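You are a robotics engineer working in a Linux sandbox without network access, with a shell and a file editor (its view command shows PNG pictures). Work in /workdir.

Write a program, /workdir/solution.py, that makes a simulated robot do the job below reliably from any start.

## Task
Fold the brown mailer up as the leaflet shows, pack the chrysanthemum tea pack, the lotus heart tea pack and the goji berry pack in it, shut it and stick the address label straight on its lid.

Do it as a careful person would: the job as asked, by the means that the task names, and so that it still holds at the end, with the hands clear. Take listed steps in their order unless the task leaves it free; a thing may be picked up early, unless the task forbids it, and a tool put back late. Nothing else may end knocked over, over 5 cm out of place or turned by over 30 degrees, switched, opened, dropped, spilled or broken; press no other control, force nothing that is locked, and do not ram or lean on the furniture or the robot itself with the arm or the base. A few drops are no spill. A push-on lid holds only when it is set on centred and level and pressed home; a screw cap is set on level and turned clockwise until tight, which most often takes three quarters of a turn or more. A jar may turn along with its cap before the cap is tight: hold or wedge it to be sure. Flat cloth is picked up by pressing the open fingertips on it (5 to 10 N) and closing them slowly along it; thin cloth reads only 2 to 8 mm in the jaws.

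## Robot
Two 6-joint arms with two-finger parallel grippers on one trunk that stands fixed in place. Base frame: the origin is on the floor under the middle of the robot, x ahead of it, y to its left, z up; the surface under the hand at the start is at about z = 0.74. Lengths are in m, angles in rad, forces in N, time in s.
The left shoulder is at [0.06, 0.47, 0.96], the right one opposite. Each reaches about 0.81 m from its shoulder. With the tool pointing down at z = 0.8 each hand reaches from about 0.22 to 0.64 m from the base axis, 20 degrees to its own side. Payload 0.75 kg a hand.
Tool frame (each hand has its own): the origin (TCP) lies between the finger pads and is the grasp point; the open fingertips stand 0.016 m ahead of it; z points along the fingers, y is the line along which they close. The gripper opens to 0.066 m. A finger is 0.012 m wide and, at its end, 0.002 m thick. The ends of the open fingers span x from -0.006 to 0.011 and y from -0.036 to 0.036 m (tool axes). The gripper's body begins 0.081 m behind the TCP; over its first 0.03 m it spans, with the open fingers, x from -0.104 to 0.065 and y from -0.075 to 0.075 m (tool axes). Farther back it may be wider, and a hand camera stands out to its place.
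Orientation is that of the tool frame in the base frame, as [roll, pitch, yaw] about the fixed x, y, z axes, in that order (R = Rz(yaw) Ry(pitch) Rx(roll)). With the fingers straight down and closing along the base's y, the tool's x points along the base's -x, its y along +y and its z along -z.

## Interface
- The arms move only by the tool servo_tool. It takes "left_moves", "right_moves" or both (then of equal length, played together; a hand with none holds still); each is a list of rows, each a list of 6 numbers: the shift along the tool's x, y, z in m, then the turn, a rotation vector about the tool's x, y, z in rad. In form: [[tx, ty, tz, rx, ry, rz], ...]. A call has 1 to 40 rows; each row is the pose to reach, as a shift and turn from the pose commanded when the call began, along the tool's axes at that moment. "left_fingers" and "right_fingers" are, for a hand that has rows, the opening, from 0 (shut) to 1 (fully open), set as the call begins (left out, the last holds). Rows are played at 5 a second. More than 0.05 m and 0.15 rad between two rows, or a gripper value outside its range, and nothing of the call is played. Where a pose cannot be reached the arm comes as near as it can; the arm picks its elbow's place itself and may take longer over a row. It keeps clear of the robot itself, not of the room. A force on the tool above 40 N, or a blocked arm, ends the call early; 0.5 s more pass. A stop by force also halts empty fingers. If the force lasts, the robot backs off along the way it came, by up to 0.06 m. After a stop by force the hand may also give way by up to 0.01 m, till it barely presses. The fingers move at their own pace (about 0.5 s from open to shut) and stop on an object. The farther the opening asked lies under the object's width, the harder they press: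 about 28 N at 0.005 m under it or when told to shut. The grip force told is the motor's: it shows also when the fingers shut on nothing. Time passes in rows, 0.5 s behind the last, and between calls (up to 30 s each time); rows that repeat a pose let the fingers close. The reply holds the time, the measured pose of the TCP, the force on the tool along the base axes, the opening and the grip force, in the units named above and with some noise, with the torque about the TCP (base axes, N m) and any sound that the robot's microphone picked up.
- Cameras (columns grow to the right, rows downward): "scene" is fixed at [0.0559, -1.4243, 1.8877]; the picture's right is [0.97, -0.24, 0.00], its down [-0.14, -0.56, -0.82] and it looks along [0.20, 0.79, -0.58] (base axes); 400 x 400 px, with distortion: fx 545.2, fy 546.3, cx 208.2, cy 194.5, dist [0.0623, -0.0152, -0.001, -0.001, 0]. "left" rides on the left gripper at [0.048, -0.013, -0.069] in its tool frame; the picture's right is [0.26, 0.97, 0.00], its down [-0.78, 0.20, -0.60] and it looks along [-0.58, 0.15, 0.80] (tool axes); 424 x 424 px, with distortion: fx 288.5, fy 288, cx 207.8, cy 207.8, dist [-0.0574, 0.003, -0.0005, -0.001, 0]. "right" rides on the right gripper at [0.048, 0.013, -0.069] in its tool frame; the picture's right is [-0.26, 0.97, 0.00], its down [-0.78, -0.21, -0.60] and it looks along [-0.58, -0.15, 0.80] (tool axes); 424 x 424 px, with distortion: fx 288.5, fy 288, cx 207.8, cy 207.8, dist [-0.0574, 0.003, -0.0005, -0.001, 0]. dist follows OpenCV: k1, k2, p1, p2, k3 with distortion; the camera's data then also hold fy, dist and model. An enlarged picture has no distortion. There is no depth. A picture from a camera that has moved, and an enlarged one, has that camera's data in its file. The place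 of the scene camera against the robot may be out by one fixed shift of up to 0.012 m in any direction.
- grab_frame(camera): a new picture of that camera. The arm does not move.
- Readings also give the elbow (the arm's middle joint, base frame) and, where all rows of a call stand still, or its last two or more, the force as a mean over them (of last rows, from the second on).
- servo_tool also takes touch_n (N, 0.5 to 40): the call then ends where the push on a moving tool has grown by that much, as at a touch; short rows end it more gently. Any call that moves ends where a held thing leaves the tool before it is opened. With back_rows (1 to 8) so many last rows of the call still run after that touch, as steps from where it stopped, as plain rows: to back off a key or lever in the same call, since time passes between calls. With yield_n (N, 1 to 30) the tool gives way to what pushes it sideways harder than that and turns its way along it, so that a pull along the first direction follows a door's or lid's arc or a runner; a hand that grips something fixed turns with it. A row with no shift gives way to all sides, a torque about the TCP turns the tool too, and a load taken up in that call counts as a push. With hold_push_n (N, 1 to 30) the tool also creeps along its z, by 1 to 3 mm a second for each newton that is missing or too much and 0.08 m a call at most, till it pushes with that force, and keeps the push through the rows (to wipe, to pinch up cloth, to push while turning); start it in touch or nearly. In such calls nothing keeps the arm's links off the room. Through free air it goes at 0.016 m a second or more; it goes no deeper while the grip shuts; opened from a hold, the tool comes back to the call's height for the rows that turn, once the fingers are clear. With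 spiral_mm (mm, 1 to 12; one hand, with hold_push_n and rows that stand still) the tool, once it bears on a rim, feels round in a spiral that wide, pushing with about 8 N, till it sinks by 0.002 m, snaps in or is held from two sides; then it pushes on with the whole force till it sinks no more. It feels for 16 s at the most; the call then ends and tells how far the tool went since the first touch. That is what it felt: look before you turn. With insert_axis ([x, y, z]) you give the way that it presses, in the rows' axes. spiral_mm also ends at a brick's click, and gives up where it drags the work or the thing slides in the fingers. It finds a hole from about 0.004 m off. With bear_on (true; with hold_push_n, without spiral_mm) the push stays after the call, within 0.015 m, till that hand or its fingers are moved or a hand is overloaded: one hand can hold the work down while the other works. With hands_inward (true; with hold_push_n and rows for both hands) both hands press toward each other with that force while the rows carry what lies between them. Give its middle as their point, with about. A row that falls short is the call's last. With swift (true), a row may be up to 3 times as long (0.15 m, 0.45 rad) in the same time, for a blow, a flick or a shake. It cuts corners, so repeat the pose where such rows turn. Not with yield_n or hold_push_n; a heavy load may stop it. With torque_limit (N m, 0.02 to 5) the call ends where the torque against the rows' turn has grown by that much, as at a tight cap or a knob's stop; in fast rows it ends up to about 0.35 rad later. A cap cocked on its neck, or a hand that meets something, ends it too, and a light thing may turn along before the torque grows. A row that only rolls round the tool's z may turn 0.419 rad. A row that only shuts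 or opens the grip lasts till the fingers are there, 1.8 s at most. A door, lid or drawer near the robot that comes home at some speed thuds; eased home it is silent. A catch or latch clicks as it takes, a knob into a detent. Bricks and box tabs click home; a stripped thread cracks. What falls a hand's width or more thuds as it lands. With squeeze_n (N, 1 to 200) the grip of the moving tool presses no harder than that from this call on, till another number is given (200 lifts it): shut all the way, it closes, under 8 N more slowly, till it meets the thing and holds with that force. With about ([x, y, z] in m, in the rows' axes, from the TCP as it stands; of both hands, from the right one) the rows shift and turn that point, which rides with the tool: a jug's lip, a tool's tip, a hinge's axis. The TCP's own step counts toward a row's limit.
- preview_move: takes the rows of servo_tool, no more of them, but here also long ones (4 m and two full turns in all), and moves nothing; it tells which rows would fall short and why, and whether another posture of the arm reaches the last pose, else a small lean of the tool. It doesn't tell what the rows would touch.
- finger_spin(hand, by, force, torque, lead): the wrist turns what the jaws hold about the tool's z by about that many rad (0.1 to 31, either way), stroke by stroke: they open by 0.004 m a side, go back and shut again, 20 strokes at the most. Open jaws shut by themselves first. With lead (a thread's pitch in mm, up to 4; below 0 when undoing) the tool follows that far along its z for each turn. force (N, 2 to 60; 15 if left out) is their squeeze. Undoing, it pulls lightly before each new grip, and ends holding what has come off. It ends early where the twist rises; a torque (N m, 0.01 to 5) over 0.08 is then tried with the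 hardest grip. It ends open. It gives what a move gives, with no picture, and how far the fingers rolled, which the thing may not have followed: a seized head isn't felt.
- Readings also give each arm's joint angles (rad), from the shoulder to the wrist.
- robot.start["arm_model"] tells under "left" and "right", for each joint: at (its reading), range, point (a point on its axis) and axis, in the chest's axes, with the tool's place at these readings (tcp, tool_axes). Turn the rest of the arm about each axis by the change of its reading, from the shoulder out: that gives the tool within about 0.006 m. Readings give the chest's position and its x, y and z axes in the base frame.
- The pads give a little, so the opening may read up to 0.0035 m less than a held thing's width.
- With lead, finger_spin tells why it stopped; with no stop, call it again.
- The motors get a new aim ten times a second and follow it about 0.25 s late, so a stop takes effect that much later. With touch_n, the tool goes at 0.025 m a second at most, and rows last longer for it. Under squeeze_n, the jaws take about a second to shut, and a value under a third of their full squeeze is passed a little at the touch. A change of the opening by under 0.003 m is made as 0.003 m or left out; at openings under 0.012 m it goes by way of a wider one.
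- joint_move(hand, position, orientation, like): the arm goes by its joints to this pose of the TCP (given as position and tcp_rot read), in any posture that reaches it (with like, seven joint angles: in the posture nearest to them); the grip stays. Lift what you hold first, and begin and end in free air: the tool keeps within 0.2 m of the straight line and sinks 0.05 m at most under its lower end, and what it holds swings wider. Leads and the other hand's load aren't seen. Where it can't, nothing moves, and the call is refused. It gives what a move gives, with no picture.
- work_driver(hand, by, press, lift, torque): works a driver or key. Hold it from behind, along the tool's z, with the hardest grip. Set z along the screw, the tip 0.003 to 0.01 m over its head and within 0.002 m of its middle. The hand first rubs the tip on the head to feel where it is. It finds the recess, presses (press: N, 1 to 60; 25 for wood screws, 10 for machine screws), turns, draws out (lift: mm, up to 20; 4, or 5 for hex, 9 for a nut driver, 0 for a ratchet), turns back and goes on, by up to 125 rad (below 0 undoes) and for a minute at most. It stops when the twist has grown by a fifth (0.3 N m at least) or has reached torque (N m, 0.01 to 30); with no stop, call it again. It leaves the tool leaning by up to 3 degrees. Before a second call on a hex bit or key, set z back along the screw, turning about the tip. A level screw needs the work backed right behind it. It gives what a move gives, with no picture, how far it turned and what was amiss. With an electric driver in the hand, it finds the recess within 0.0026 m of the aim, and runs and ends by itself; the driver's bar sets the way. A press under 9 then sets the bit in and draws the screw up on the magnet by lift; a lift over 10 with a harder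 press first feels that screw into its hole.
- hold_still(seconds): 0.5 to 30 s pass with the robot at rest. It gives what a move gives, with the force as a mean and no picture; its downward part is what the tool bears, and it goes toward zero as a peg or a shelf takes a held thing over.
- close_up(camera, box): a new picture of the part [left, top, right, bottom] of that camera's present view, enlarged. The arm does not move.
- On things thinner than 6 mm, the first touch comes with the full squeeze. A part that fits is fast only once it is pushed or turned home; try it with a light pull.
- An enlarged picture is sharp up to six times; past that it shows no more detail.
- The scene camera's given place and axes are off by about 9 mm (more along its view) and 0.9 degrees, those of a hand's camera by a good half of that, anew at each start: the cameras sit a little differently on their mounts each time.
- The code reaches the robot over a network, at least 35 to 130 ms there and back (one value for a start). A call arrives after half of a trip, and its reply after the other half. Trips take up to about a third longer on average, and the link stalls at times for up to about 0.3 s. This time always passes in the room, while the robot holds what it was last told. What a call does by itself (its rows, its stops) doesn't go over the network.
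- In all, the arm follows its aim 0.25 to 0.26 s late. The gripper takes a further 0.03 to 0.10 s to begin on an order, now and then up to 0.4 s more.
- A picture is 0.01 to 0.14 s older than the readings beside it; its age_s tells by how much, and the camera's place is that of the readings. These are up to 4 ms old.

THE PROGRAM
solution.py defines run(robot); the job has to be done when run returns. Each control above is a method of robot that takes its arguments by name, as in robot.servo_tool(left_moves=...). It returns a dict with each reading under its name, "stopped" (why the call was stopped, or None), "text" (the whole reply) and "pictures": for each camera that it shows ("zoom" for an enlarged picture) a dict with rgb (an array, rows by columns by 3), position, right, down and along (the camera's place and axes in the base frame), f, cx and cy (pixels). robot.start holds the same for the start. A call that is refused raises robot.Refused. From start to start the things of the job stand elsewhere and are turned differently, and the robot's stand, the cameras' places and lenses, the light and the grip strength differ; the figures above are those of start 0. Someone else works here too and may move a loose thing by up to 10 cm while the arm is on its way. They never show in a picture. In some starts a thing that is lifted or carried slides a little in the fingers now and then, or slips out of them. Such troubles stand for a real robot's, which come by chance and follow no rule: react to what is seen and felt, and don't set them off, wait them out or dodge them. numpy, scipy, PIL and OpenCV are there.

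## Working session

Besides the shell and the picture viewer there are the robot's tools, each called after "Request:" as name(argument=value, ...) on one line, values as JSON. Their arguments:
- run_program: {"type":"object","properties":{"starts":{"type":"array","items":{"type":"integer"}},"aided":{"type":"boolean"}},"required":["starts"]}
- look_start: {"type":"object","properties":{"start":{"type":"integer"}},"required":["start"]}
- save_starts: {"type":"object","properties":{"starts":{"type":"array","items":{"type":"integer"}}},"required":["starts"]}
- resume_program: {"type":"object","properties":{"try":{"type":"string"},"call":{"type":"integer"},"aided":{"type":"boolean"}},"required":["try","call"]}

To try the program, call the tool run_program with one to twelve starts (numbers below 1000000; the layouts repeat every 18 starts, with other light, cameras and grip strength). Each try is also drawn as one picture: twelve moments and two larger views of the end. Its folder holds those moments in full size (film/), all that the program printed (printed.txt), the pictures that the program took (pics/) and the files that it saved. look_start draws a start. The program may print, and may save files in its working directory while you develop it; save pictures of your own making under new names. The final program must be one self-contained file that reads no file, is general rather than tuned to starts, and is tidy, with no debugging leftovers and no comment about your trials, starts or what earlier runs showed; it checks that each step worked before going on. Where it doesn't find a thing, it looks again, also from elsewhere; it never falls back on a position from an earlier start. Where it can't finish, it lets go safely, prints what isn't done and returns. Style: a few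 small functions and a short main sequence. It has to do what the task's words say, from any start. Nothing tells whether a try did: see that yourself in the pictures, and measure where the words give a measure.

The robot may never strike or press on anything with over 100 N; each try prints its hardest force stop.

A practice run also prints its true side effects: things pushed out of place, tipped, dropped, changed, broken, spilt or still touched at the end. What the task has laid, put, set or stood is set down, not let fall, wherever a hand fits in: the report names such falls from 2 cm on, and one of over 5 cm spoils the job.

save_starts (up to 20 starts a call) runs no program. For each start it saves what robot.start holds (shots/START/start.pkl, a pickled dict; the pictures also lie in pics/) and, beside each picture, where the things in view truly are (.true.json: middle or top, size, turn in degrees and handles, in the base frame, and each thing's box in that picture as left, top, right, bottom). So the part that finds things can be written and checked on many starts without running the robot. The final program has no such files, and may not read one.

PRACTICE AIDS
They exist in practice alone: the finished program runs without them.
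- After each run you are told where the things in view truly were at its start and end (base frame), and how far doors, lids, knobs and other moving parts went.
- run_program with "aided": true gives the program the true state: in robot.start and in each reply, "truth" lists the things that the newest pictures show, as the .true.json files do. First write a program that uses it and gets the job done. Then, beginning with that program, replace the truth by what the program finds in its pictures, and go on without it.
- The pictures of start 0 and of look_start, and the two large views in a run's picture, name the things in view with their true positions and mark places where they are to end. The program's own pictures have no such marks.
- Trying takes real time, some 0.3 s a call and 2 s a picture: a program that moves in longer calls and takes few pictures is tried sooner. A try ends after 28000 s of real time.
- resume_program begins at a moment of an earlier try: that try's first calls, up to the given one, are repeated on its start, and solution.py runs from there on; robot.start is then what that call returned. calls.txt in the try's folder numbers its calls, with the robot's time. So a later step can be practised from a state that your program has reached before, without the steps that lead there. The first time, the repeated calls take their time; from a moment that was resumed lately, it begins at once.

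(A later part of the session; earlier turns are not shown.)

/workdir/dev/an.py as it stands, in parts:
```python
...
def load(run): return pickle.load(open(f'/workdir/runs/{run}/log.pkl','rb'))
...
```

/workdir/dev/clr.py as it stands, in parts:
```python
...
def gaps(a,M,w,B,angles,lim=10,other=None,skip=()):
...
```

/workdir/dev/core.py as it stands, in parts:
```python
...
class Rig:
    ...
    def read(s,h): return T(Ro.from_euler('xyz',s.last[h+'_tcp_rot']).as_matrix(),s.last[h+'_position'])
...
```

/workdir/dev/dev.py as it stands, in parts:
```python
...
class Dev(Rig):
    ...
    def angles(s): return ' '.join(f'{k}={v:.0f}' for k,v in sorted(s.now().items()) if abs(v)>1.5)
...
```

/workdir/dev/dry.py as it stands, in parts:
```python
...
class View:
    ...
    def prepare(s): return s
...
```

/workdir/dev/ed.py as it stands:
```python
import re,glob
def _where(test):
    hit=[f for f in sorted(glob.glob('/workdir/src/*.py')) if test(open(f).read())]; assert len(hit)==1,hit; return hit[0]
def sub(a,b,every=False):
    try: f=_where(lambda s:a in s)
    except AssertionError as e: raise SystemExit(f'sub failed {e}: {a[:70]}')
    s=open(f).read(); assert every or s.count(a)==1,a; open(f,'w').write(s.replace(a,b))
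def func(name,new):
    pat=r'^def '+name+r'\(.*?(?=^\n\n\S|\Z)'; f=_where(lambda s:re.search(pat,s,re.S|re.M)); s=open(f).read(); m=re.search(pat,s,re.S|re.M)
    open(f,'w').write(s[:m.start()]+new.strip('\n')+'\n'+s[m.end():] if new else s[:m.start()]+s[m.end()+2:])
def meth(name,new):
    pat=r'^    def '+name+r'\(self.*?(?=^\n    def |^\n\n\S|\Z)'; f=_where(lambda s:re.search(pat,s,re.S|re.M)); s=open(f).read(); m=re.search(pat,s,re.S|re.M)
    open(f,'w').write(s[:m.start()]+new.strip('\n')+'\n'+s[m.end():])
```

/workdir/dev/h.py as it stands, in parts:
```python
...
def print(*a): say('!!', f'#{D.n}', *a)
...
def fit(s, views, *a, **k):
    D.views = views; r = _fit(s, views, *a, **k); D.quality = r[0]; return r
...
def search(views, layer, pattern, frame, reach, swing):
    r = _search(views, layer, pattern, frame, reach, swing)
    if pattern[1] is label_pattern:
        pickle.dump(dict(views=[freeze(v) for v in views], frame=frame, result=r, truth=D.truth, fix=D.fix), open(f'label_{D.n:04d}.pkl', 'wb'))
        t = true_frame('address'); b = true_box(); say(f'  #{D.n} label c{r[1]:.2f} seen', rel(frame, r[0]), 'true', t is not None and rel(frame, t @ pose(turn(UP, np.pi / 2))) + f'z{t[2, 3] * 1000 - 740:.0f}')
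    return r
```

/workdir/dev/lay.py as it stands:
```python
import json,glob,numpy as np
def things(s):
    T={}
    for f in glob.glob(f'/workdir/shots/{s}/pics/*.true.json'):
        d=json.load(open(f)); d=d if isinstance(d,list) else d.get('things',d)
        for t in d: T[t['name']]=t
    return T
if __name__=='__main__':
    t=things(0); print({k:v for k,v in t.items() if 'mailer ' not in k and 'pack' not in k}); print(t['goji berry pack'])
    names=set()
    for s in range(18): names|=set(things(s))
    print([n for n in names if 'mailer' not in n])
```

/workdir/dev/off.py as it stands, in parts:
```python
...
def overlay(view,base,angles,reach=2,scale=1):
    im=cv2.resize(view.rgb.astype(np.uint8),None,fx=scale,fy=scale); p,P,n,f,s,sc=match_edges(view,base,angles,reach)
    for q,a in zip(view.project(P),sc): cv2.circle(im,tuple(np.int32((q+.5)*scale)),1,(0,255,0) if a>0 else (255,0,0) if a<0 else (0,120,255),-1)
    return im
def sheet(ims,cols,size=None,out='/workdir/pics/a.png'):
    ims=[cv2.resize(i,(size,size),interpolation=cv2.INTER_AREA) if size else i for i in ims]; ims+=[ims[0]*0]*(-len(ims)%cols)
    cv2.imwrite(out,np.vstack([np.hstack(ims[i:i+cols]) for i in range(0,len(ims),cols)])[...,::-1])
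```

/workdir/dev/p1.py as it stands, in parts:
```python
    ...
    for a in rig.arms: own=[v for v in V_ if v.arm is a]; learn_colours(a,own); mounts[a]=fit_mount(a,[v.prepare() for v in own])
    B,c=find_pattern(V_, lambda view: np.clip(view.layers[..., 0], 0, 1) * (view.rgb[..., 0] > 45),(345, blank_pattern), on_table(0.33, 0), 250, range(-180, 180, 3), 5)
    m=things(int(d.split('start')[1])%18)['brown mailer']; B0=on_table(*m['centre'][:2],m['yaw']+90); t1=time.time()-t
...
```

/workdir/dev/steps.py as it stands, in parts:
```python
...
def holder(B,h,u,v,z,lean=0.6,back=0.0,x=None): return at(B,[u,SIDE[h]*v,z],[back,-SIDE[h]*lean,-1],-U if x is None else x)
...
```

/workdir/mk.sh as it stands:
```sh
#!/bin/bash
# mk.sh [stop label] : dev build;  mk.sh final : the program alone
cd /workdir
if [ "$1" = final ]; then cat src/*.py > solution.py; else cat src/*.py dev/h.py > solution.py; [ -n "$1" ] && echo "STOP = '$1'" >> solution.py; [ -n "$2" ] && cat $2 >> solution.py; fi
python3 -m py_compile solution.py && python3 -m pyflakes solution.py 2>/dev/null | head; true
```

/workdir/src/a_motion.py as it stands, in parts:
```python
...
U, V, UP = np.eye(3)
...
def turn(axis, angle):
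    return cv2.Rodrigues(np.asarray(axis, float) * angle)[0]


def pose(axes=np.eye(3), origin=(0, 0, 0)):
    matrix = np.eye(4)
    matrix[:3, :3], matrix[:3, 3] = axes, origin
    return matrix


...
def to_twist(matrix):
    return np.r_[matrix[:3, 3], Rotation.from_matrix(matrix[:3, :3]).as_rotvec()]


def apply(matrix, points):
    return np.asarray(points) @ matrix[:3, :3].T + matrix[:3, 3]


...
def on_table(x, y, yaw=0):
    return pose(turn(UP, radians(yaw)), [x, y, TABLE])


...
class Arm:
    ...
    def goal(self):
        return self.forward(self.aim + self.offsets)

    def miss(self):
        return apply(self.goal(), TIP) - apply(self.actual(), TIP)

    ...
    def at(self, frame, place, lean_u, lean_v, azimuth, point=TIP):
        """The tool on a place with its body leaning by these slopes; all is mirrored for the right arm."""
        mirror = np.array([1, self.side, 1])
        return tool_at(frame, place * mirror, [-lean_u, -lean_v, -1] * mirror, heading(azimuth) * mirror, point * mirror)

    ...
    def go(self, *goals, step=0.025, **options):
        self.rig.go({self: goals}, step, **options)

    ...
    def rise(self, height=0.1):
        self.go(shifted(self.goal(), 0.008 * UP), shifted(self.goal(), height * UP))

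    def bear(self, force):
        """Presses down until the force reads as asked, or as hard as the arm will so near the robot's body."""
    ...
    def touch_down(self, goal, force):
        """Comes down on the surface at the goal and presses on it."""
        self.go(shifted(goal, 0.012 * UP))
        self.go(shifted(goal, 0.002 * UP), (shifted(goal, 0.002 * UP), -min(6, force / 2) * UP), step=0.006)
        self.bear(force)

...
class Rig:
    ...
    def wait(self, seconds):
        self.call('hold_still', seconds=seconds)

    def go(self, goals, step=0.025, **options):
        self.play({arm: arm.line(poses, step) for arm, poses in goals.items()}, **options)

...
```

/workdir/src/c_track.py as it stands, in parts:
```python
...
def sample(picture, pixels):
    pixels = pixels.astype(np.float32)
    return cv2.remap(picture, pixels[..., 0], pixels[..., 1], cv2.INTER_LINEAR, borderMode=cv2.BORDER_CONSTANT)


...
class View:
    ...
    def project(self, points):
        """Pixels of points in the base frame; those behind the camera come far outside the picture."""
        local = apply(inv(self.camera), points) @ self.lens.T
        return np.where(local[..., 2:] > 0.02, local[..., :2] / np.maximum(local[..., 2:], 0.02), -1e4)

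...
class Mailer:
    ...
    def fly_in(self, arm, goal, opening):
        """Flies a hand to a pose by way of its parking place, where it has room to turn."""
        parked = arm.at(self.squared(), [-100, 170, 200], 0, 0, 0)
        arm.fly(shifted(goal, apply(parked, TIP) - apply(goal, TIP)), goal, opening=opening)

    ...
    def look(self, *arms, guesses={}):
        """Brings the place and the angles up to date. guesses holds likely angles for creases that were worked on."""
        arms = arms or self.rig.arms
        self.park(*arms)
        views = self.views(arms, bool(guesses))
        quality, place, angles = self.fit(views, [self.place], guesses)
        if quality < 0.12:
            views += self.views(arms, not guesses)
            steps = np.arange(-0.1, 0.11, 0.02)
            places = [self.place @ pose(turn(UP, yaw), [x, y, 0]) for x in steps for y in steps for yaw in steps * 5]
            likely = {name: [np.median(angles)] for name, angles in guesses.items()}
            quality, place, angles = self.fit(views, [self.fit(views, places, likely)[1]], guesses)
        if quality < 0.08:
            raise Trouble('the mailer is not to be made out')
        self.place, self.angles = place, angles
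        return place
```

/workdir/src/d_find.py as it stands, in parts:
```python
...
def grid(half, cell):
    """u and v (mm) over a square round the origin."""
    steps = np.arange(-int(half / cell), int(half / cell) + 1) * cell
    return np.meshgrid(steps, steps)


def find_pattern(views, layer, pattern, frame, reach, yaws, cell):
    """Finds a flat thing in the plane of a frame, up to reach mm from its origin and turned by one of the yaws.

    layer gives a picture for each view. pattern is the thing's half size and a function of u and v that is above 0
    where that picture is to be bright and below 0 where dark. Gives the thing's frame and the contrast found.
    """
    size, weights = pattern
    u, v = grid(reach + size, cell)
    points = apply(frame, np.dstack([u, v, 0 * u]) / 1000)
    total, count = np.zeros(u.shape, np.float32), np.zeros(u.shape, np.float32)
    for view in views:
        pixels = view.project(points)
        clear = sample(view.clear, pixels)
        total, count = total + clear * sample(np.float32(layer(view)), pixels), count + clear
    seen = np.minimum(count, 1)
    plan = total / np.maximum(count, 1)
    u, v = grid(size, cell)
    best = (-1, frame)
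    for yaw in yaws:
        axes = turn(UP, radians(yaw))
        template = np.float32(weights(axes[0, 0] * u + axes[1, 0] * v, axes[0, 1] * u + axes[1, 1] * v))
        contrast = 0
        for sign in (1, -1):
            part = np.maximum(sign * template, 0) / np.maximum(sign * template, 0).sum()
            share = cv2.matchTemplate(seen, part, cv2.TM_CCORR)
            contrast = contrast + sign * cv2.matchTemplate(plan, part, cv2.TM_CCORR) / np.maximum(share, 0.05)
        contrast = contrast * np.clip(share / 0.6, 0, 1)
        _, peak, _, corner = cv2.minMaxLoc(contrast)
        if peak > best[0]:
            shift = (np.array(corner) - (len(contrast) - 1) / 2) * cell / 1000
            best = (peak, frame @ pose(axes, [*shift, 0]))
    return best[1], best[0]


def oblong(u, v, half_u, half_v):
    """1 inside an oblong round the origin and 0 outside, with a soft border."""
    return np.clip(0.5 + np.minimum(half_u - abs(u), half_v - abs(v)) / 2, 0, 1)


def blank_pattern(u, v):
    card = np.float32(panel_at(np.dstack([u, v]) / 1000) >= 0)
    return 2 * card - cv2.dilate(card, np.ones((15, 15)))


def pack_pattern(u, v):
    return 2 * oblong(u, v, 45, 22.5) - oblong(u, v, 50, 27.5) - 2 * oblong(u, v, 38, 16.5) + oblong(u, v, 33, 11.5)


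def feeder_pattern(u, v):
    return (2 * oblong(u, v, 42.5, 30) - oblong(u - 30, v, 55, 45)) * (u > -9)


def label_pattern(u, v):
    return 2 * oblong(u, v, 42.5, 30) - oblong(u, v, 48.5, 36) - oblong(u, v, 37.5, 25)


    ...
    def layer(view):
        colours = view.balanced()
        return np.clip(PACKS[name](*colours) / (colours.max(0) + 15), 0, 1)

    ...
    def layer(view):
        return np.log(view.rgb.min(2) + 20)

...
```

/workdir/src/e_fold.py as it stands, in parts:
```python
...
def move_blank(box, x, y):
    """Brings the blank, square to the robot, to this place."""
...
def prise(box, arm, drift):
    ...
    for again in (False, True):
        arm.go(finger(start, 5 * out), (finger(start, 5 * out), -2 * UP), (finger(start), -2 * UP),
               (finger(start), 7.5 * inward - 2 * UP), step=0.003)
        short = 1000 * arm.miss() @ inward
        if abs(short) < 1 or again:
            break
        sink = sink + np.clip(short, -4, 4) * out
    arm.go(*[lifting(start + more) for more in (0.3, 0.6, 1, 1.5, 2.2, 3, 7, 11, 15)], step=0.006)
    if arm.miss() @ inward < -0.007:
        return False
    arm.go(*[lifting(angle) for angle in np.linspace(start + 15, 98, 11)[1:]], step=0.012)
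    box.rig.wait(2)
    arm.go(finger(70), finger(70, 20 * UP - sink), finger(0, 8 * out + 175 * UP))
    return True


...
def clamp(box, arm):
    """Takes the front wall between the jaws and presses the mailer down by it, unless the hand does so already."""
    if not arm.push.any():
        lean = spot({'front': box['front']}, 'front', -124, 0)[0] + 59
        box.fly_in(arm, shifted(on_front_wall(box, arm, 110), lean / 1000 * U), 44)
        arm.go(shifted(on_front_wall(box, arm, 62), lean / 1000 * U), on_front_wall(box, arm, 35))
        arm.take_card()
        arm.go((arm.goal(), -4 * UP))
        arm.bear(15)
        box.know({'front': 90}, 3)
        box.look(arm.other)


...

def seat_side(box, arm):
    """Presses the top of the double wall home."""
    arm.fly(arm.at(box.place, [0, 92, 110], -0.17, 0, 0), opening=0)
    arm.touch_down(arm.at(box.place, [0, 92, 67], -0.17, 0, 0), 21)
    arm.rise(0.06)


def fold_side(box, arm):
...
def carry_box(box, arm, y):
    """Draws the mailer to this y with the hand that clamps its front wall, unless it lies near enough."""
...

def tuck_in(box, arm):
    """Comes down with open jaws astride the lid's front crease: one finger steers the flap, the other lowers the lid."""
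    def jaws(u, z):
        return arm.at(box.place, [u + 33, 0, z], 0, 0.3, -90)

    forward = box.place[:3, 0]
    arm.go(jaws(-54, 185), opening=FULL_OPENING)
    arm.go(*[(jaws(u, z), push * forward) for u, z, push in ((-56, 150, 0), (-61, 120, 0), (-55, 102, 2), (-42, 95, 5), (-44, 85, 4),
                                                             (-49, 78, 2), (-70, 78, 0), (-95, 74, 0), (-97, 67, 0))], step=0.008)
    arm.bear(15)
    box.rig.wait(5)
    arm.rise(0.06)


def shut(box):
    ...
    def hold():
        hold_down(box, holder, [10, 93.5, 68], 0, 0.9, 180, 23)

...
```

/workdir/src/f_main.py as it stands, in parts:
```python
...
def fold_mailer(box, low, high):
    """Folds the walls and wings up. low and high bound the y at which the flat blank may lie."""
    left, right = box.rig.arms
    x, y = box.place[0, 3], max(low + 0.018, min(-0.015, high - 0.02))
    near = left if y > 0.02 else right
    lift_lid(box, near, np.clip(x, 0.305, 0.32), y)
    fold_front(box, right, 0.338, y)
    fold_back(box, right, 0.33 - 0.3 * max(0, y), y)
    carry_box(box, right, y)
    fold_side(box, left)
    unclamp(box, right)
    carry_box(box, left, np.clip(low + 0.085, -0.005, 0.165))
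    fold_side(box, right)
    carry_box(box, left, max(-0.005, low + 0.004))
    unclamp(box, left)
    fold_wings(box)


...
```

```bash
cd /workdir && grep -l "def thaw" dev/*.py | head -3; cat >> dev/off.py <<'E'
def thaw(d):
    v=View.__new__(View); a=types.SimpleNamespace(name=d['arm']); a.grey,a.brown,a.gain=d['colours']
    v.arm,v.camera,v.lens,v.rgb,v.clear,v.joints=a,d['camera'],d['lens'],d['rgb'].astype(np.float32),d['clear'].astype(np.float32),d['joints']; return v.prepare()
E
cat > /tmp/t.py <<'E'
exec(open('/workdir/dev/off.py').read())
ims=[]
for f in ['070_start0/find_label_0040','070_start0/find_label_0565','070_start12/find_label_0549']:
    d=pickle.load(open(f'/workdir/runs/{f}.pkl','rb')); vs=[thaw(v) for v in d['views']]
    t=d['truth']['address label']; T=d['fix']@pose(turn(UP,radians(t['yaw']+90)),t['centre'])
    lay=lambda v:np.log(v.rgb.min(2)+20)
    print(f, search(vs,lay,(98,feeder_pattern),T,15,12)[1], search(vs,lay,(98,feeder_pattern),*d['args'],180)[1])
    for v in vs:
        im=v.rgb.astype(np.uint8).copy()
        for F,c in ((d['result'],(255,0,0)),(T,(0,255,0))):
            cv2.polylines(im,[np.int32(v.project(apply(F,np.array([[-42,-30,0],[-42,30,0],[42,30,0],[42,-30,0]])/1000)))],True,c,1)
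        ims.append(im)
sheet(ims,3,320)
E
python3 /tmp/t.py
```

```text
070_start0/find_label_0040 0.9131584167480469 0.9127726554870605
070_start0/find_label_0565 0.9074320793151855 1.562234878540039
070_start12/find_label_0549 1.0636405944824219 1.4090455770492554
```

View /workdir/pics/a.png

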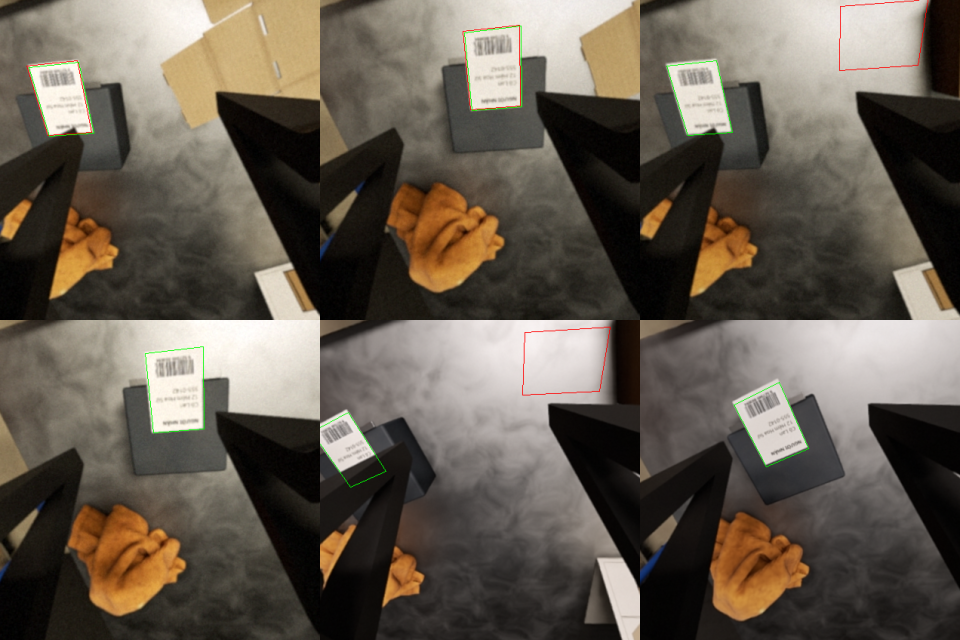

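```bash
cd /workdir && cat > /tmp/e2.py <<'E'
from ed import *
func('find_pattern', '''
def find_pattern(views, layer, pattern, frame, reach, yaws, cell):
    """Finds a flat thing in the plane of a frame, up to reach mm from its origin and turned by one of the yaws.

    layer gives a picture for each view. pattern is the thing's half size and a function of u and v that gives
    templates, which are above 0 where that picture is to be bright and below 0 where dark. All of them have to fit.
    Gives the thing's frame and the contrast found.
    """
    size, templates = pattern
    u, v = grid(reach + size, cell)
    points = apply(frame, np.dstack([u, v, 0 * u]) / 1000)
    total, count = np.zeros(u.shape, np.float32), np.zeros(u.shape, np.float32)
    for view in views:
        pixels = view.project(points)
        clear = sample(view.clear, pixels)
        total, count = total + clear * sample(np.float32(layer(view)), pixels), count + clear

    def match(template):
        contrast = 0
        for sign in (1, -1):
            part = np.float32(np.maximum(sign * template, 0) / np.maximum(sign * template, 0).sum())
            share = cv2.matchTemplate(np.minimum(count, 1), part, cv2.TM_CCORR)
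            contrast += sign * cv2.matchTemplate(total / np.maximum(count, 1), part, cv2.TM_CCORR) / np.maximum(share, 0.05)
        return contrast * np.clip(share / 0.6, 0, 1)

    u, v = grid(size, cell)
    best = (-np.inf, frame)
    for yaw in yaws:
        axes = turn(UP, radians(yaw))
        contrasts = [match(template) for template in templates(axes[0, 0] * u + axes[1, 0] * v, axes[0, 1] * u + axes[1, 1] * v)]
        _, peak, _, corner = cv2.minMaxLoc(np.minimum(np.mean(contrasts, 0), 2 * np.min(contrasts, 0)))
        if peak > best[0]:
            shift = (np.array(corner) - (len(contrasts[0]) - 1) / 2) * cell / 1000
            best = (peak, frame @ pose(axes, [*shift, 0]))
    return best[1], best[0]
''')
sub("return 2 * card - cv2.dilate(card, np.ones((15, 15)))", "return [2 * card - cv2.dilate(card, np.ones((15, 15)))]")
sub("return 2 * oblong(u, v, 45, 22.5) - oblong(u, v, 50, 27.5) - 2 * oblong(u, v, 38, 16.5) + oblong(u, v, 33, 11.5)", "return [2 * oblong(u, v, 45, 22.5) - oblong(u, v, 50, 27.5) - 2 * oblong(u, v, 38, 16.5) + oblong(u, v, 33, 11.5)]")
func('feeder_pattern', '''
def feeder_pattern(u, v):
    whole = (2 * oblong(u, v, 42.5, 30) - oblong(u - 30, v, 55, 45)) * (u > -9)
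    return [whole * part for part in ((v > 12) & (u < 38), (v < -12) & (u < 38), (abs(v) < 26) & (u > 15))]
''')
sub("return 2 * oblong(u, v, 42.5, 30) - oblong(u, v, 48.5, 36) - oblong(u, v, 37.5, 25)", "return [2 * oblong(u, v, 42.5, 30) - oblong(u, v, 48.5, 36) - oblong(u, v, 37.5, 25)]")
sub("if arm.miss() @ inward < -0.007:", "if start < 6 and arm.miss() @ inward < -0.007:")
sub("[10, 93.5, 68], 0, 0.9, 180, 23", "[10, 94.5, 68], 0, 0.9, 180, 23")
sub("""    arm.bear(15)
    box.rig.wait(5)
    arm.rise(0.06)
""", """    arm.bear(15)
    box.rig.wait(5)
""")
sub("""        tuck_in(box, arm)
        holder.rise(0.06)
""", """        tuck_in(box, arm)
        holder.go(holder.goal(), *[holder.goal() @ pose(origin=-back * UP) for back in (0.01, 0.02, 0.06)])
        arm.rise(0.06)
""")
sub("    carry_box(box, right, y)\n", "    move_blank(box, 0.33 - 0.06 * y, y)\n")
E
PYTHONPATH=dev python3 /tmp/e2.py; cat > /tmp/t.py <<'E'
exec(open('/workdir/dev/off.py').read())
for f in sorted(glob.glob('/workdir/runs/070*/find_label*pkl'))+sorted(glob.glob('/workdir/runs/068*/find_label*pkl')):
    d=pickle.load(open(f,'rb')); vs=[thaw(v) for v in d['views']]
    t=d['truth']['address label']; T=d['fix']@pose(turn(UP,radians(t['yaw']+90)),t['centre'])
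    if norm(d['args'][0][:2,3]-T[:2,3])>.03 and d['args'][1]<50: continue
    lay=lambda v:np.log(v.rgb.min(2)+20)
    r,c=search(vs,lay,(98,feeder_pattern),*d['args'],180); e=to_twist(inv(T)@r)
    print(f[22:].replace('/find_label_','#')[:-4].replace('start',''), f'{c:.2f}[{e[0]*1000:.0f} {e[1]*1000:.0f} {degrees(e[5]):.0f}]',end='; ')
d=pickle.load(open('/workdir/runs/070_start9/look_0416.pkl','rb')); vs=[thaw(v) for v in d['views']]
sheet([overlay(v,d['true'][0],d['angles'],4) for v in vs],3,360)
E
python3 /tmp/t.py; awk '$1>=402 && $1<=424' runs/070_start9/trace.txt | cut -c1-150
```

```text
t0#0040 0.89[-1 -2 0]; t0#0043 1.07[-1 -2 -1]; t0#0565 0.90[-1 -2 1]; t0#0590 0.91[-1 -2 1]; t1#0040 1.12[-2 -1 -0]; t1#0043 1.12[-3 -2 -1]; t1#0584 1.12[-2 -1 -0]; t1#0603 1.12[-2 -1 -1]; t10#0040 0.95[-2 -3 1]; t10#0043 1.12[-2 -2 -1]; t12#0040 1.00[-3 -1 -0]; t12#0043 1.03[-3 -1 -1]; t12#0549 1.01[-3 -1 0]; t12#0573 1.01[-3 -1 -1]; t17#0040 1.12[-1 -0 -1]; t17#0043 1.13[-1 -0 -1]; t9#0040 0.64[-3 -1 2]; t9#0043 0.93[-3 1 -0]; t1#0040 1.13[-2 -1 -1]; t1#0043 1.12[-3 -2 -1]; t11#0040 1.12[1 -0 -0]; t11#0043 1.09[2 1 -1]; t15#0040 0.95[-1 -1 -1]; t15#0043 1.01[-3 -1 -1]; t5#0040 0.98[-1 -1 0]; t5#0043 1.19[0 -1 0]; t6#0040 0.79[-3 1 0]; t6#0043 1.10[-1 1 -0]; t9#0040 0.64[-3 -0 2]; t9#0043 0.93[-3 1 -1]; 402 wait<fold_side l[-59 38 36] F[0 0 0] w2 box[0 -0 0]
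403 seat_side<achieve r[ 0 -93 110] F[ -4 -10 -1] w0 box[0 -0 0]
404 touch_down<seat_side r[ 1 -93 79] F[0 2 2] w0 box[0 -0 0]
405 touch_down<seat_side r[ 1 -92 67] F[ 3 8 12] w0 box[0 -0 0] RT=85 RI=94
406 bear<touch_down r[ 1 -92 67] F[ 1 2 16] w0 box[0 -0 0]
407 bear<touch_down r[ 1 -92 67] F[ 1 3 18] w0 box[0 -0 0]
408 rise<seat_side r[ 1 -92 123] F[-2 -6 -1] w0 box[4 -12 -2] tilt10
409 wait<fold_mailer l[-55 33 43] F[2 0 7] w2 box[4 -12 -2] tilt10
410 carry<achieve l[-51 -25 42] F[-3 2 9] w2 box[7 -70 -1] tilt8
411 park<look r[-100 -169 202] F[2 5 1] w66 box[6 -9 0] tilt7
413 views<look r[ 5 -249 161] F[-4 -4 -1] w66 box[6 -9 0] tilt7
415 park<views r[ -98 -172 199] F[2 5 0] w66 box[6 -9 0] tilt6
417 back_off<achieve l[-54 34 40] F[ 0 1 -2] w12 box[7 -5 0]
418 back_off<achieve l[-52 59 97] F[ 3 -4 -3] w12 box[7 -5 0]
419 rise<back_off l[-55 61 144] F[-1 0 -3] w12 box[7 -5 0]
420 back_off<achieve r[ -99 -172 200] F[ 0 1 -1] w66 box[7 -5 0]
422 unclamp<fold_mailer l[-54 60 146] F[ 0 0 -3] w12 box[7 -5 0]
423 grip<unclamp l[-53 60 147] F[ 0 -1 -4] w20 box[7 -5 0]
424 rise<leave l[-55 64 243] F[ 1 1 -3] w20 box[7 -5 0]
```

View /workdir/pics/a.png

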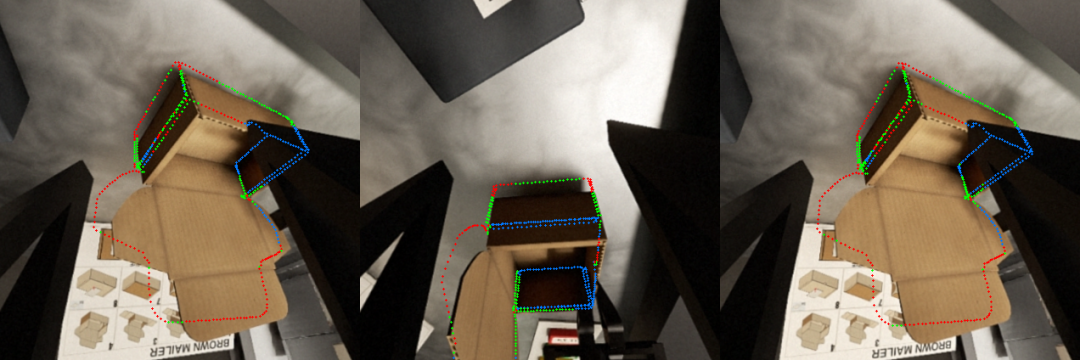

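```bash
cd /workdir && cat > /tmp/e3.py <<'E'
from ed import *
func('seat_side', '''
def seat_side(box, arm):
    """Presses the top of the double wall home, with the width of the fingertips across it."""
    box.fly_in(arm, arm.at(box.place, [-25, 94, 110], -0.17, 0, -90), 0)
    arm.touch_down(arm.at(box.place, [-12, 94, 68], -0.17, 0, -90), 21)
    arm.go(arm.goal(), arm.at(box.place, [-25, 94, 130], -0.17, 0, -90))
''')
sub("likely = {name: [np.median(angles)] for name, angles in guesses.items()}", "likely = {name: (angles[0], angles[-1]) for name, angles in list(guesses.items())[:1]}")
E
PYTHONPATH=dev python3 /tmp/e3.py; cat > /tmp/t.py <<'E'
exec(open('/workdir/dev/clr.py').read())
A={'front':90,'back':90,'left outer':90,'right outer':90,'left top':90,'right top':90,'left inner':90,'right inner':90}
A.update({f'{s} {e} ear':90 for s in('left','right') for e in('front','back')})
for y in (-.1,0,.1,.165):
    B=on_table(.33-.06*y,y)
    for a in (L,R):
        if a is L and y>.12 or a is R and y<-.05: continue
        print(y,a.name,gaps(a,a.at(B,[-12,94,68],-.17,0,-90),0,B,A,14,(a.other,a.other.at(B,[-59,40,35],0,.45,-90),3),skip=[f'{a.name} {p}' for p in('top','inner','outer','front ear','back ear')]))
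E
python3 /tmp/t.py; ./mk.sh; python3 dev/dry.py 0 4 6 9 10 12 2>&1 | tail -22 | cut -c1-150
```

```text
0:[-112,0]-5 4:[-40,78]-5 6:[64,148]68 9:[99,138]103 10:[63,108]67 12:[-167,-33]-5 rows 2960.5
lift_front hands ALL 14..14
park<ach l.BOX f- tuck 0.0 ALL 5..6
take_label r.feeder ALL 4..4
prise r.reach 4:10
fold_front_ear r.platform 9:2 6:3
fold_wing r.label 6:8 10:8
lay_label r.label 6:5
overfold_back r.reach 9:8
overfold_back r.joint1+ 9:5
fold_back_ear r.feeder 9:5
wrap_side r.reach 9:4
wrap_side r.joint1+ 9:6
lay_label r.feeder 10:2
fold_back_ear l.packs 12:6Traceback (most recent call last):
  File "/tmp/t.py", line 1, in <module>
    exec(open('/workdir/dev/clr.py').read())
    ~~~~^^^^^^^^^^^^^^^^^^^^^^^^^^^^^^^^^^^^
  File "<string>", line 2, in <module>
  File "<string>", line 3, in <module>
ModuleNotFoundError: No module named 'lay'
```

```bash
cd /workdir && PYTHONPATH=dev python3 /tmp/t.py
```

```text
Traceback (most recent call last):
  File "/tmp/t.py", line 1, in <module>
    exec(open('/workdir/dev/clr.py').read())
    ~~~~^^^^^^^^^^^^^^^^^^^^^^^^^^^^^^^^^^^^
  File "<string>", line 2, in <module>
  File "<string>", line 2, in <module>
  File "<string>", line 3, in <module>
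  File "<string>", line 10, in <module>
ModuleNotFoundError: No module named 'cv2'
```

Request:
resume_program(try="070_start0", call=559, aided=true)

```text
start 0: the program ran to its end; ended at 1018 s after 40 calls; force stops 0; side effects: none; picture: runs/071_start0/film.png
truly, at the start (base frame, m): brown mailer middle [0.306, -0.049, 0.741], turned -76.0 degrees; chrysanthemum tea pack middle [0.338, 0.32, 0.756], turned -82.0 degrees; brown mailer inside top [0.309, -0.048, 0.743], turned -76.0 degrees; lotus heart tea pack middle [0.426, 0.327, 0.756], turned -89.0 degrees; goji berry pack middle [0.514, 0.334, 0.756], turned -83.0 degrees; address label middle [0.323, -0.41, 0.815], turned -99.0 degrees; tea board middle [0.426, 0.327, 0.744], turned -85.0 degrees; brown mailer front wall middle [0.217, -0.072, 0.741], turned to 0.0 degrees (shut 90.0, open 0.0); brown mailer left lid wing middle [0.454, 0.104, 0.741], turned to 0.0 degrees (shut 90.0, open 0.0); brown mailer left back ear middle [0.363, 0.091, 0.741], turned to 0.0 degrees (shut 90.0, open 0.0); brown mailer left inner wall middle [0.255, 0.147, 0.742], turned to -0.0 degrees (shut 90.0, open 0.0); brown mailer back wall middle [0.394, -0.026, 0.741], turned to -0.0 degrees (shut 90.0, open 0.0); brown mailer right outer wall middle [0.338, -0.176, 0.741], turned to 0.0 degrees (shut 90.0, open 0.0); brown mailer right front ear middle [0.248, -0.189, 0.741], turned to -0.0 degrees (shut 90.0, open 0.0); brown mailer left wall top middle [0.264, 0.113, 0.742], turned to -0.0 degrees (shut 90.0, open 0.0); brown mailer left outer wall middle [0.273, 0.078, 0.741], turned to 0.0 degrees (shut 90.0, open 0.0)
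truly, at the end (base frame, m): address label middle [0.335, -0.02, 0.806], turned -88.0 degrees; brown mailer right wall top middle [0.333, -0.107, 0.806], turned to 94.1 degrees (shut 90.0, open 0.0); brown mailer left wall top middle [0.329, 0.084, 0.807], turned to 90.2 degrees (shut 90.0, open 0.0); brown mailer right lid wing middle [0.334, -0.099, 0.78], turned to 89.1 degrees (shut 90.0, open 0.0); brown mailer right outer wall middle [0.333, -0.11, 0.774], turned to 89.6 degrees (shut 90.0, open 0.0); brown mailer left lid wing middle [0.33, 0.076, 0.78], turned to 89.4 degrees (shut 90.0, open 0.0); brown mailer left outer wall middle [0.329, 0.087, 0.774], turned to 89.6 degrees (shut 90.0, open 0.0); brown mailer right inner wall middle [0.333, -0.103, 0.774], turned to 85.2 degrees (shut 90.0, open 0.0); brown mailer left inner wall middle [0.329, 0.08, 0.774], turned to 89.2 degrees (shut 90.0, open 0.0); brown mailer lid middle [0.332, -0.012, 0.804], turned to 91.5 degrees (shut 90.0, open 0.0); brown mailer front wall middle [0.272, -0.013, 0.774], turned to 89.4 degrees (shut 90.0, open 0.0); brown mailer back wall middle [0.39, -0.01, 0.774], turned to 90.8 degrees (shut 90.0, open 0.0); label feeder middle [0.363, -0.416, 0.777], turned -99.0 degrees; tea board middle [0.426, 0.327, 0.744], turned -85.0 degrees
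truly, parts that move: brown mailer front wall turns from 90 (shut) to 0 (open) degrees: 0 at the start, 0 to 146.4 on the way, 89.4 at the end; brown mailer left lid wing turns from 90 (shut) to 0 (open) degrees: 0 at the start, -0.1 to 154.4 on the way, 89.4 at the end; brown mailer left back ear turns from 90 (shut) to 0 (open) degrees: 0 at the start, -46.2 to 161.2 on the way, 89.5 at the end; brown mailer left inner wall turns from 90 (shut) to 0 (open) degrees: -0 at the start, -0 to 109.2 on the way, 89.2 at the end; brown mailer back wall turns from 90 (shut) to 0 (open) degrees: -0 at the start, -0 to 153.8 on the way, 90.8 at the end; brown mailer right outer wall turns from 90 (shut) to 0 (open) degrees: 0 at the start, 0 to 90.4 on the way, 89.6 at the end; brown mailer right front ear turns from 90 (shut) to 0 (open) degrees: -0 at the start, -27.5 to 154.7 on the way, 89.5 at the end; brown mailer left wall top turns from 90 (shut) to 0 (open) degrees: -0 at the start, -0.3 to 99.1 on the way, 90.2 at the end
```

```bash
cd /workdir; ls -d runs/071*; cat runs/071*/log.txt | cut -c1-200; cut -c1-170 runs/071*/trace.txt
```

```text
runs/071_start0
resume 070_start0/mark_0559.pkl ('stick_label', 1)
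stick_label @559 t960
.stick the label on @559 t960
  label [-1 -2 -0]
  #577 label c0.91 seen [1 -1 1] true [0 1 1]z101
  #599 label c0.36 seen [5 1 -0] true [3 1 1]z66
end t 1017.5 calls 599
560 views_over<survey_label r[ -3 -276 240] F[-4 -2 -3] w66 box[-1 1 0] LW=89 front=89 LBE=90 LI=89 LT=90 LO=90 lid=91 LFE=90 tuck=88
563 views_over<survey_label r[ -6 -416 238] F[6 1 2] w66 box[-1 1 0]
566 views_over<survey_label r[ -25 -400 151] F[1 0 2] w66 box[-1 1 0]
569 take_label<stick r[ -58 -416 184] F[ 4 -2 -1] w42 box[-1 1 0]
570 take_label<stick r[ -56 -419 108] F[1 0 3] w42 box[-1 1 0]
571 trim<take_label r[ -56 -418 105] F[0 0 2] w42 box[-1 1 0]
572 take_label<stick r[ -54 -402 78] F[-8 -2 6] w42 box[-1 1 0]
573 grip<take_label r[ -52 -402 77] F[-2 1 4] w0 box[-1 1 0]
574 take_label<stick r[ -39 -404 153] F[-2 1 -4] w0 box[-1 1 0]
575 lay_label<stick r[-25 -17 101] F[-3 -3 4] w0 box[-1 1 0] back=91 RO=90 RFE=90 RT=93 RI=87 RBE=90 RW=89
578 lay_label<stick l[ 30 21 142] F[-5 5 1] w0 box[-1 1 0]
579 lay_label<stick r[-26 -15 97] F[-3 -3 4] w0 box[-1 1 0]
580 touch_down<dab l[ 29 -10 79] F[-4 6 1] w0 box[-1 1 0]
581 touch_down<dab l[ 28 -11 70] F[-2 1 8] w0 box[-1 1 0]
582 lay_label<stick r[-32 -16 81] F[ 1 0 -5] w0 box[-1 1 0]
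583 grip<lay_label r[-32 -15 84] F[-1 0 2] w8 box[-1 1 0] RT=94
584 lay_label<stick r[ -32 -109 96] F[ 3 2 -4] w9 box[-1 1 0]
585 rise<lay_label r[ -32 -109 157] F[ 4 2 -4] w9 box[-1 1 0]
586 rise<lay_label l[ 28 -10 85] F[ 1 -2 -2] w0 box[-1 1 0]
587 touch_down<dab l[ 9 -8 80] F[ 5 -6 -2] w0 box[-1 1 0]
588 touch_down<dab l[ 7 -8 69] F[0 0 8] w0 box[-1 0 0]
589 rise<lay_label l[ 8 -9 87] F[-1 0 -3] w0 box[-1 0 0]
590 touch_down<dab l[-9 -7 82] F[ 4 -6 -2] w0 box[-1 0 0]
591 touch_down<dab l[-10 -9 69] F[1 0 7] w0 box[-1 0 0]
592 rise<lay_label l[-12 -7 84] F[ 0 0 -4] w0 box[-1 0 0]
593 touch_down<dab l[-31 -8 82] F[ 3 -6 -2] w0 box[-1 0 0]
594 touch_down<dab l[-32 -8 68] F[0 0 6] w0 box[-1 0 0]
595 bear<touch_down l[-32 -8 68] F[-1 2 10] w0 box[-1 0 0]
596 rise<lay_label l[-31 -9 126] F[ 0 1 -2] w0 box[-1 0 0]
597 park<stuck l[-99 172 200] F[ 3 -4 0] w66 r[-103 -168 198] F[ 1 1 -2] w66 box[-1 0 0]
```

View /workdir/runs/071_start0/film.png

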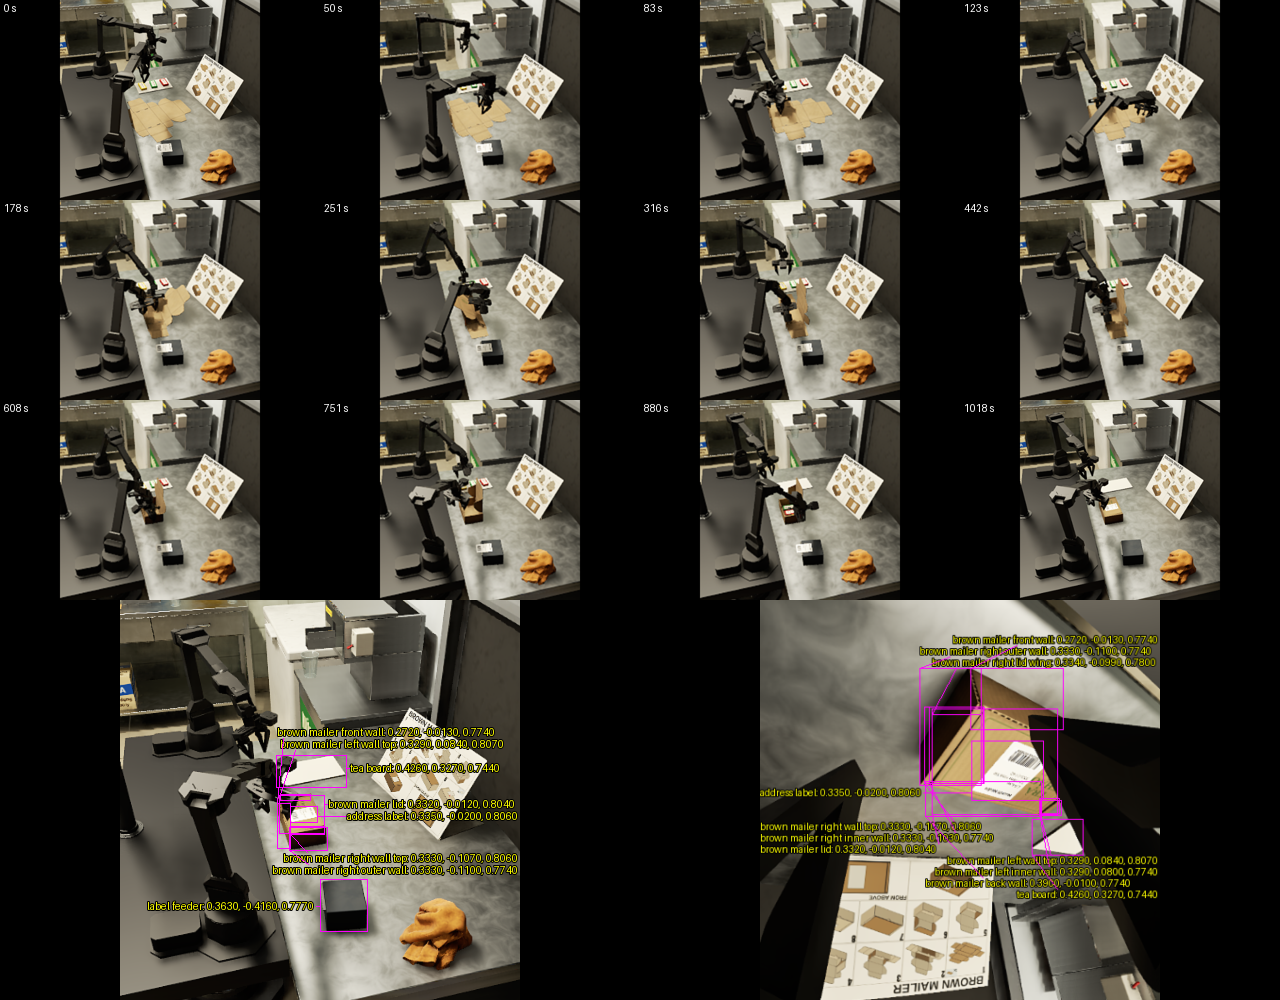

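```bash
cd /workdir/dev && python3 /tmp/t.py; cat /workdir/runs/071_start0/printed.txt | head; ls /workdir/runs/071_start0/film; python3 -c "
import json,glob
for f in sorted(glob.glob('/workdir/shots/0/pics/*.true.json'))[:3]:
    for t in json.load(open(f)) if isinstance(json.load(open(f)),list) else json.load(open(f)).get('things',[]):
        if 'hinge' not in str(t) and 'now' not in t: print({k:v for k,v in t.items() if k!='box'})
" | sort -u | cut -c1-220
```

```text
00_0s.png
01_50s.png
02_83s.png
03_123s.png
04_178s.png
05_251s.png
06_316s.png
07_442s.png
08_608s.png
09_751s.png
10_880s.png
11_1018s.png
{'name': 'address label', 'centre': [0.323, -0.41, 0.815], 'size': [0.06, 0.085, 0.0], 'yaw': -99.0, 'tilt': 0, 'foot_top_z': [0.814, 0.816]}
{'name': 'brown mailer inside', 'top': [0.309, -0.048, 0.743], 'size': [0.152, 0.091], 'yaw': -76.0}
{'name': 'brown mailer', 'centre': [0.306, -0.049, 0.741], 'size': [0.196, 0.118, 0.003], 'yaw': -76.0, 'tilt': 0, 'foot_top_z': [0.74, 0.743]}
{'name': 'chrysanthemum tea pack', 'centre': [0.338, 0.32, 0.756], 'size': [0.09, 0.045, 0.017], 'yaw': -82.0, 'tilt': 0, 'foot_top_z': [0.748, 0.765]}
{'name': 'goji berry pack', 'centre': [0.514, 0.334, 0.756], 'size': [0.09, 0.045, 0.017], 'yaw': -83.0, 'tilt': 0, 'foot_top_z': [0.748, 0.765]}
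{'name': 'lotus heart tea pack', 'centre': [0.426, 0.327, 0.756], 'size': [0.09, 0.045, 0.017], 'yaw': -89.0, 'tilt': 0, 'foot_top_z': [0.748, 0.765]}
{'name': 'tea board', 'centre': [0.426, 0.327, 0.744], 'size': [0.15, 0.27, 0.008], 'yaw': -85.0, 'tilt': 0, 'foot_top_z': [0.74, 0.748]}Traceback (most recent call last):
  File "/tmp/t.py", line 1, in <module>
    exec(open('/workdir/dev/clr.py').read())
    ~~~~^^^^^^^^^^^^^^^^^^^^^^^^^^^^^^^^^^^^
  File "<string>", line 2, in <module>
  File "<string>", line 3, in <module>
ModuleNotFoundError: No module named 'lay'
```

```bash
cd /workdir && ls pics | tr '\n' ' ' | cut -c1-600; echo; python3 - <<'E'
import cv2,glob
f=sorted(glob.glob('/workdir/runs/071_start0/pics/*.png'))[-2:]
print(f)
ims=[cv2.imread(x) for x in f]
import numpy as np
cv2.imwrite('/workdir/pics/a.png',np.hstack([cv2.resize(cv2.rotate(i,cv2.ROTATE_180),None,fx=1.5,fy=1.5,interpolation=cv2.INTER_CUBIC) for i in ims]))
E
cd dev; (echo "import sys; sys.path.append('/workdir/dev')"; cat /tmp/t.py) > /tmp/t2.py; python3 /tmp/t2.py
```

```text
a.png lay0.png lay1.png m_left0.png m_left1.png m_right0.png m_right1.png m_scene0.png m_scene1.png rect.png 

['/workdir/runs/071_start0/pics/654_left.png', '/workdir/runs/071_start0/pics/655_right.png']
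-0.1 left rail-lid:10 rail-tuck:13 rail-LW:10
0 left rail-lid:10 rail-tuck:13 rail-LW:10
0 right rail-lid:10 rail-tuck:13 rail-RW:10
0.1 left rail-lid:10 rail-tuck:13 rail-LW:10
0.1 right rail-lid:10 rail-tuck:13 rail-RW:10
0.165 right rail-lid:10 rail-tuck:13 rail-RW:10
```

View /workdir/pics/a.png

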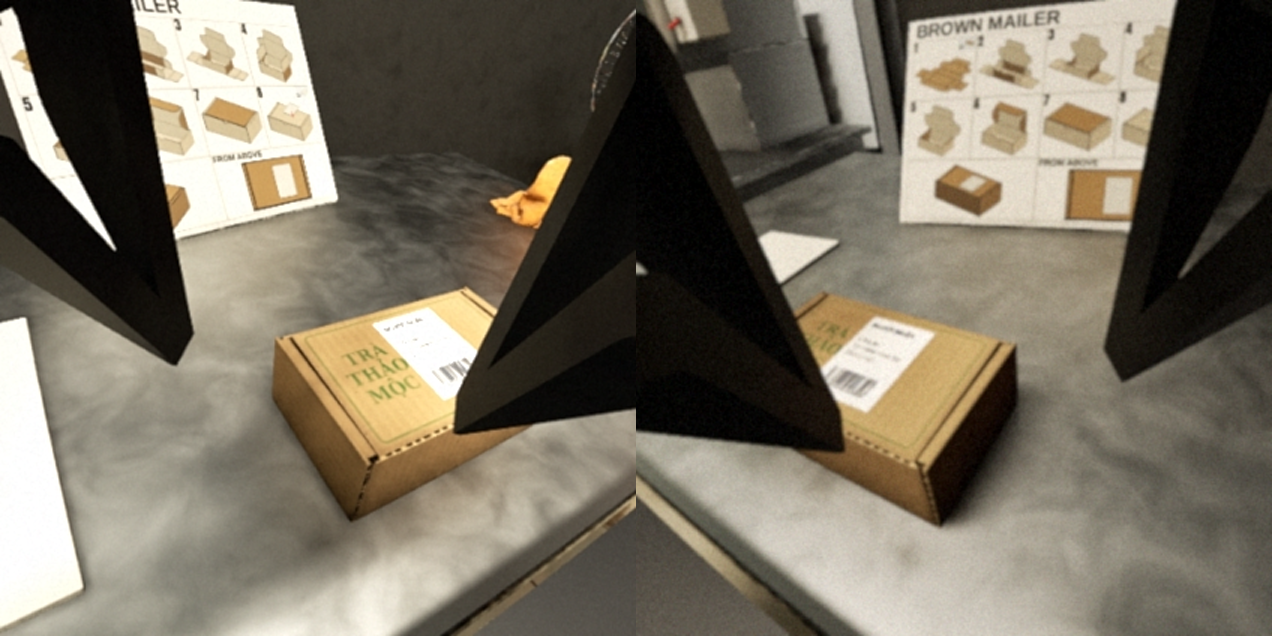

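```bash
cd /workdir && python3 - <<'E'
import cv2,glob,numpy as np
a=cv2.rotate(cv2.imread('/workdir/runs/071_start0/pics/654_left.png'),cv2.ROTATE_180)
c=cv2.resize(a[90:150,150:220],None,fx=9,fy=9,interpolation=cv2.INTER_CUBIC)
r=cv2.imread('/workdir/pics/rect.png'); print(r.shape)
r=cv2.resize(r,(int(r.shape[1]*540/r.shape[0]),540))
cv2.imwrite('/workdir/pics/a.png',np.hstack([c,r]))
E
ls runs/00[1-9]*/pics | grep -i zoom | head
```

```text
(1350, 1250, 3)
001_zoom.json
001_zoom.png
002_zoom.json
002_zoom.png
003_zoom.json
003_zoom.png
004_zoom.json
004_zoom.png
005_zoom.json
005_zoom.png
```

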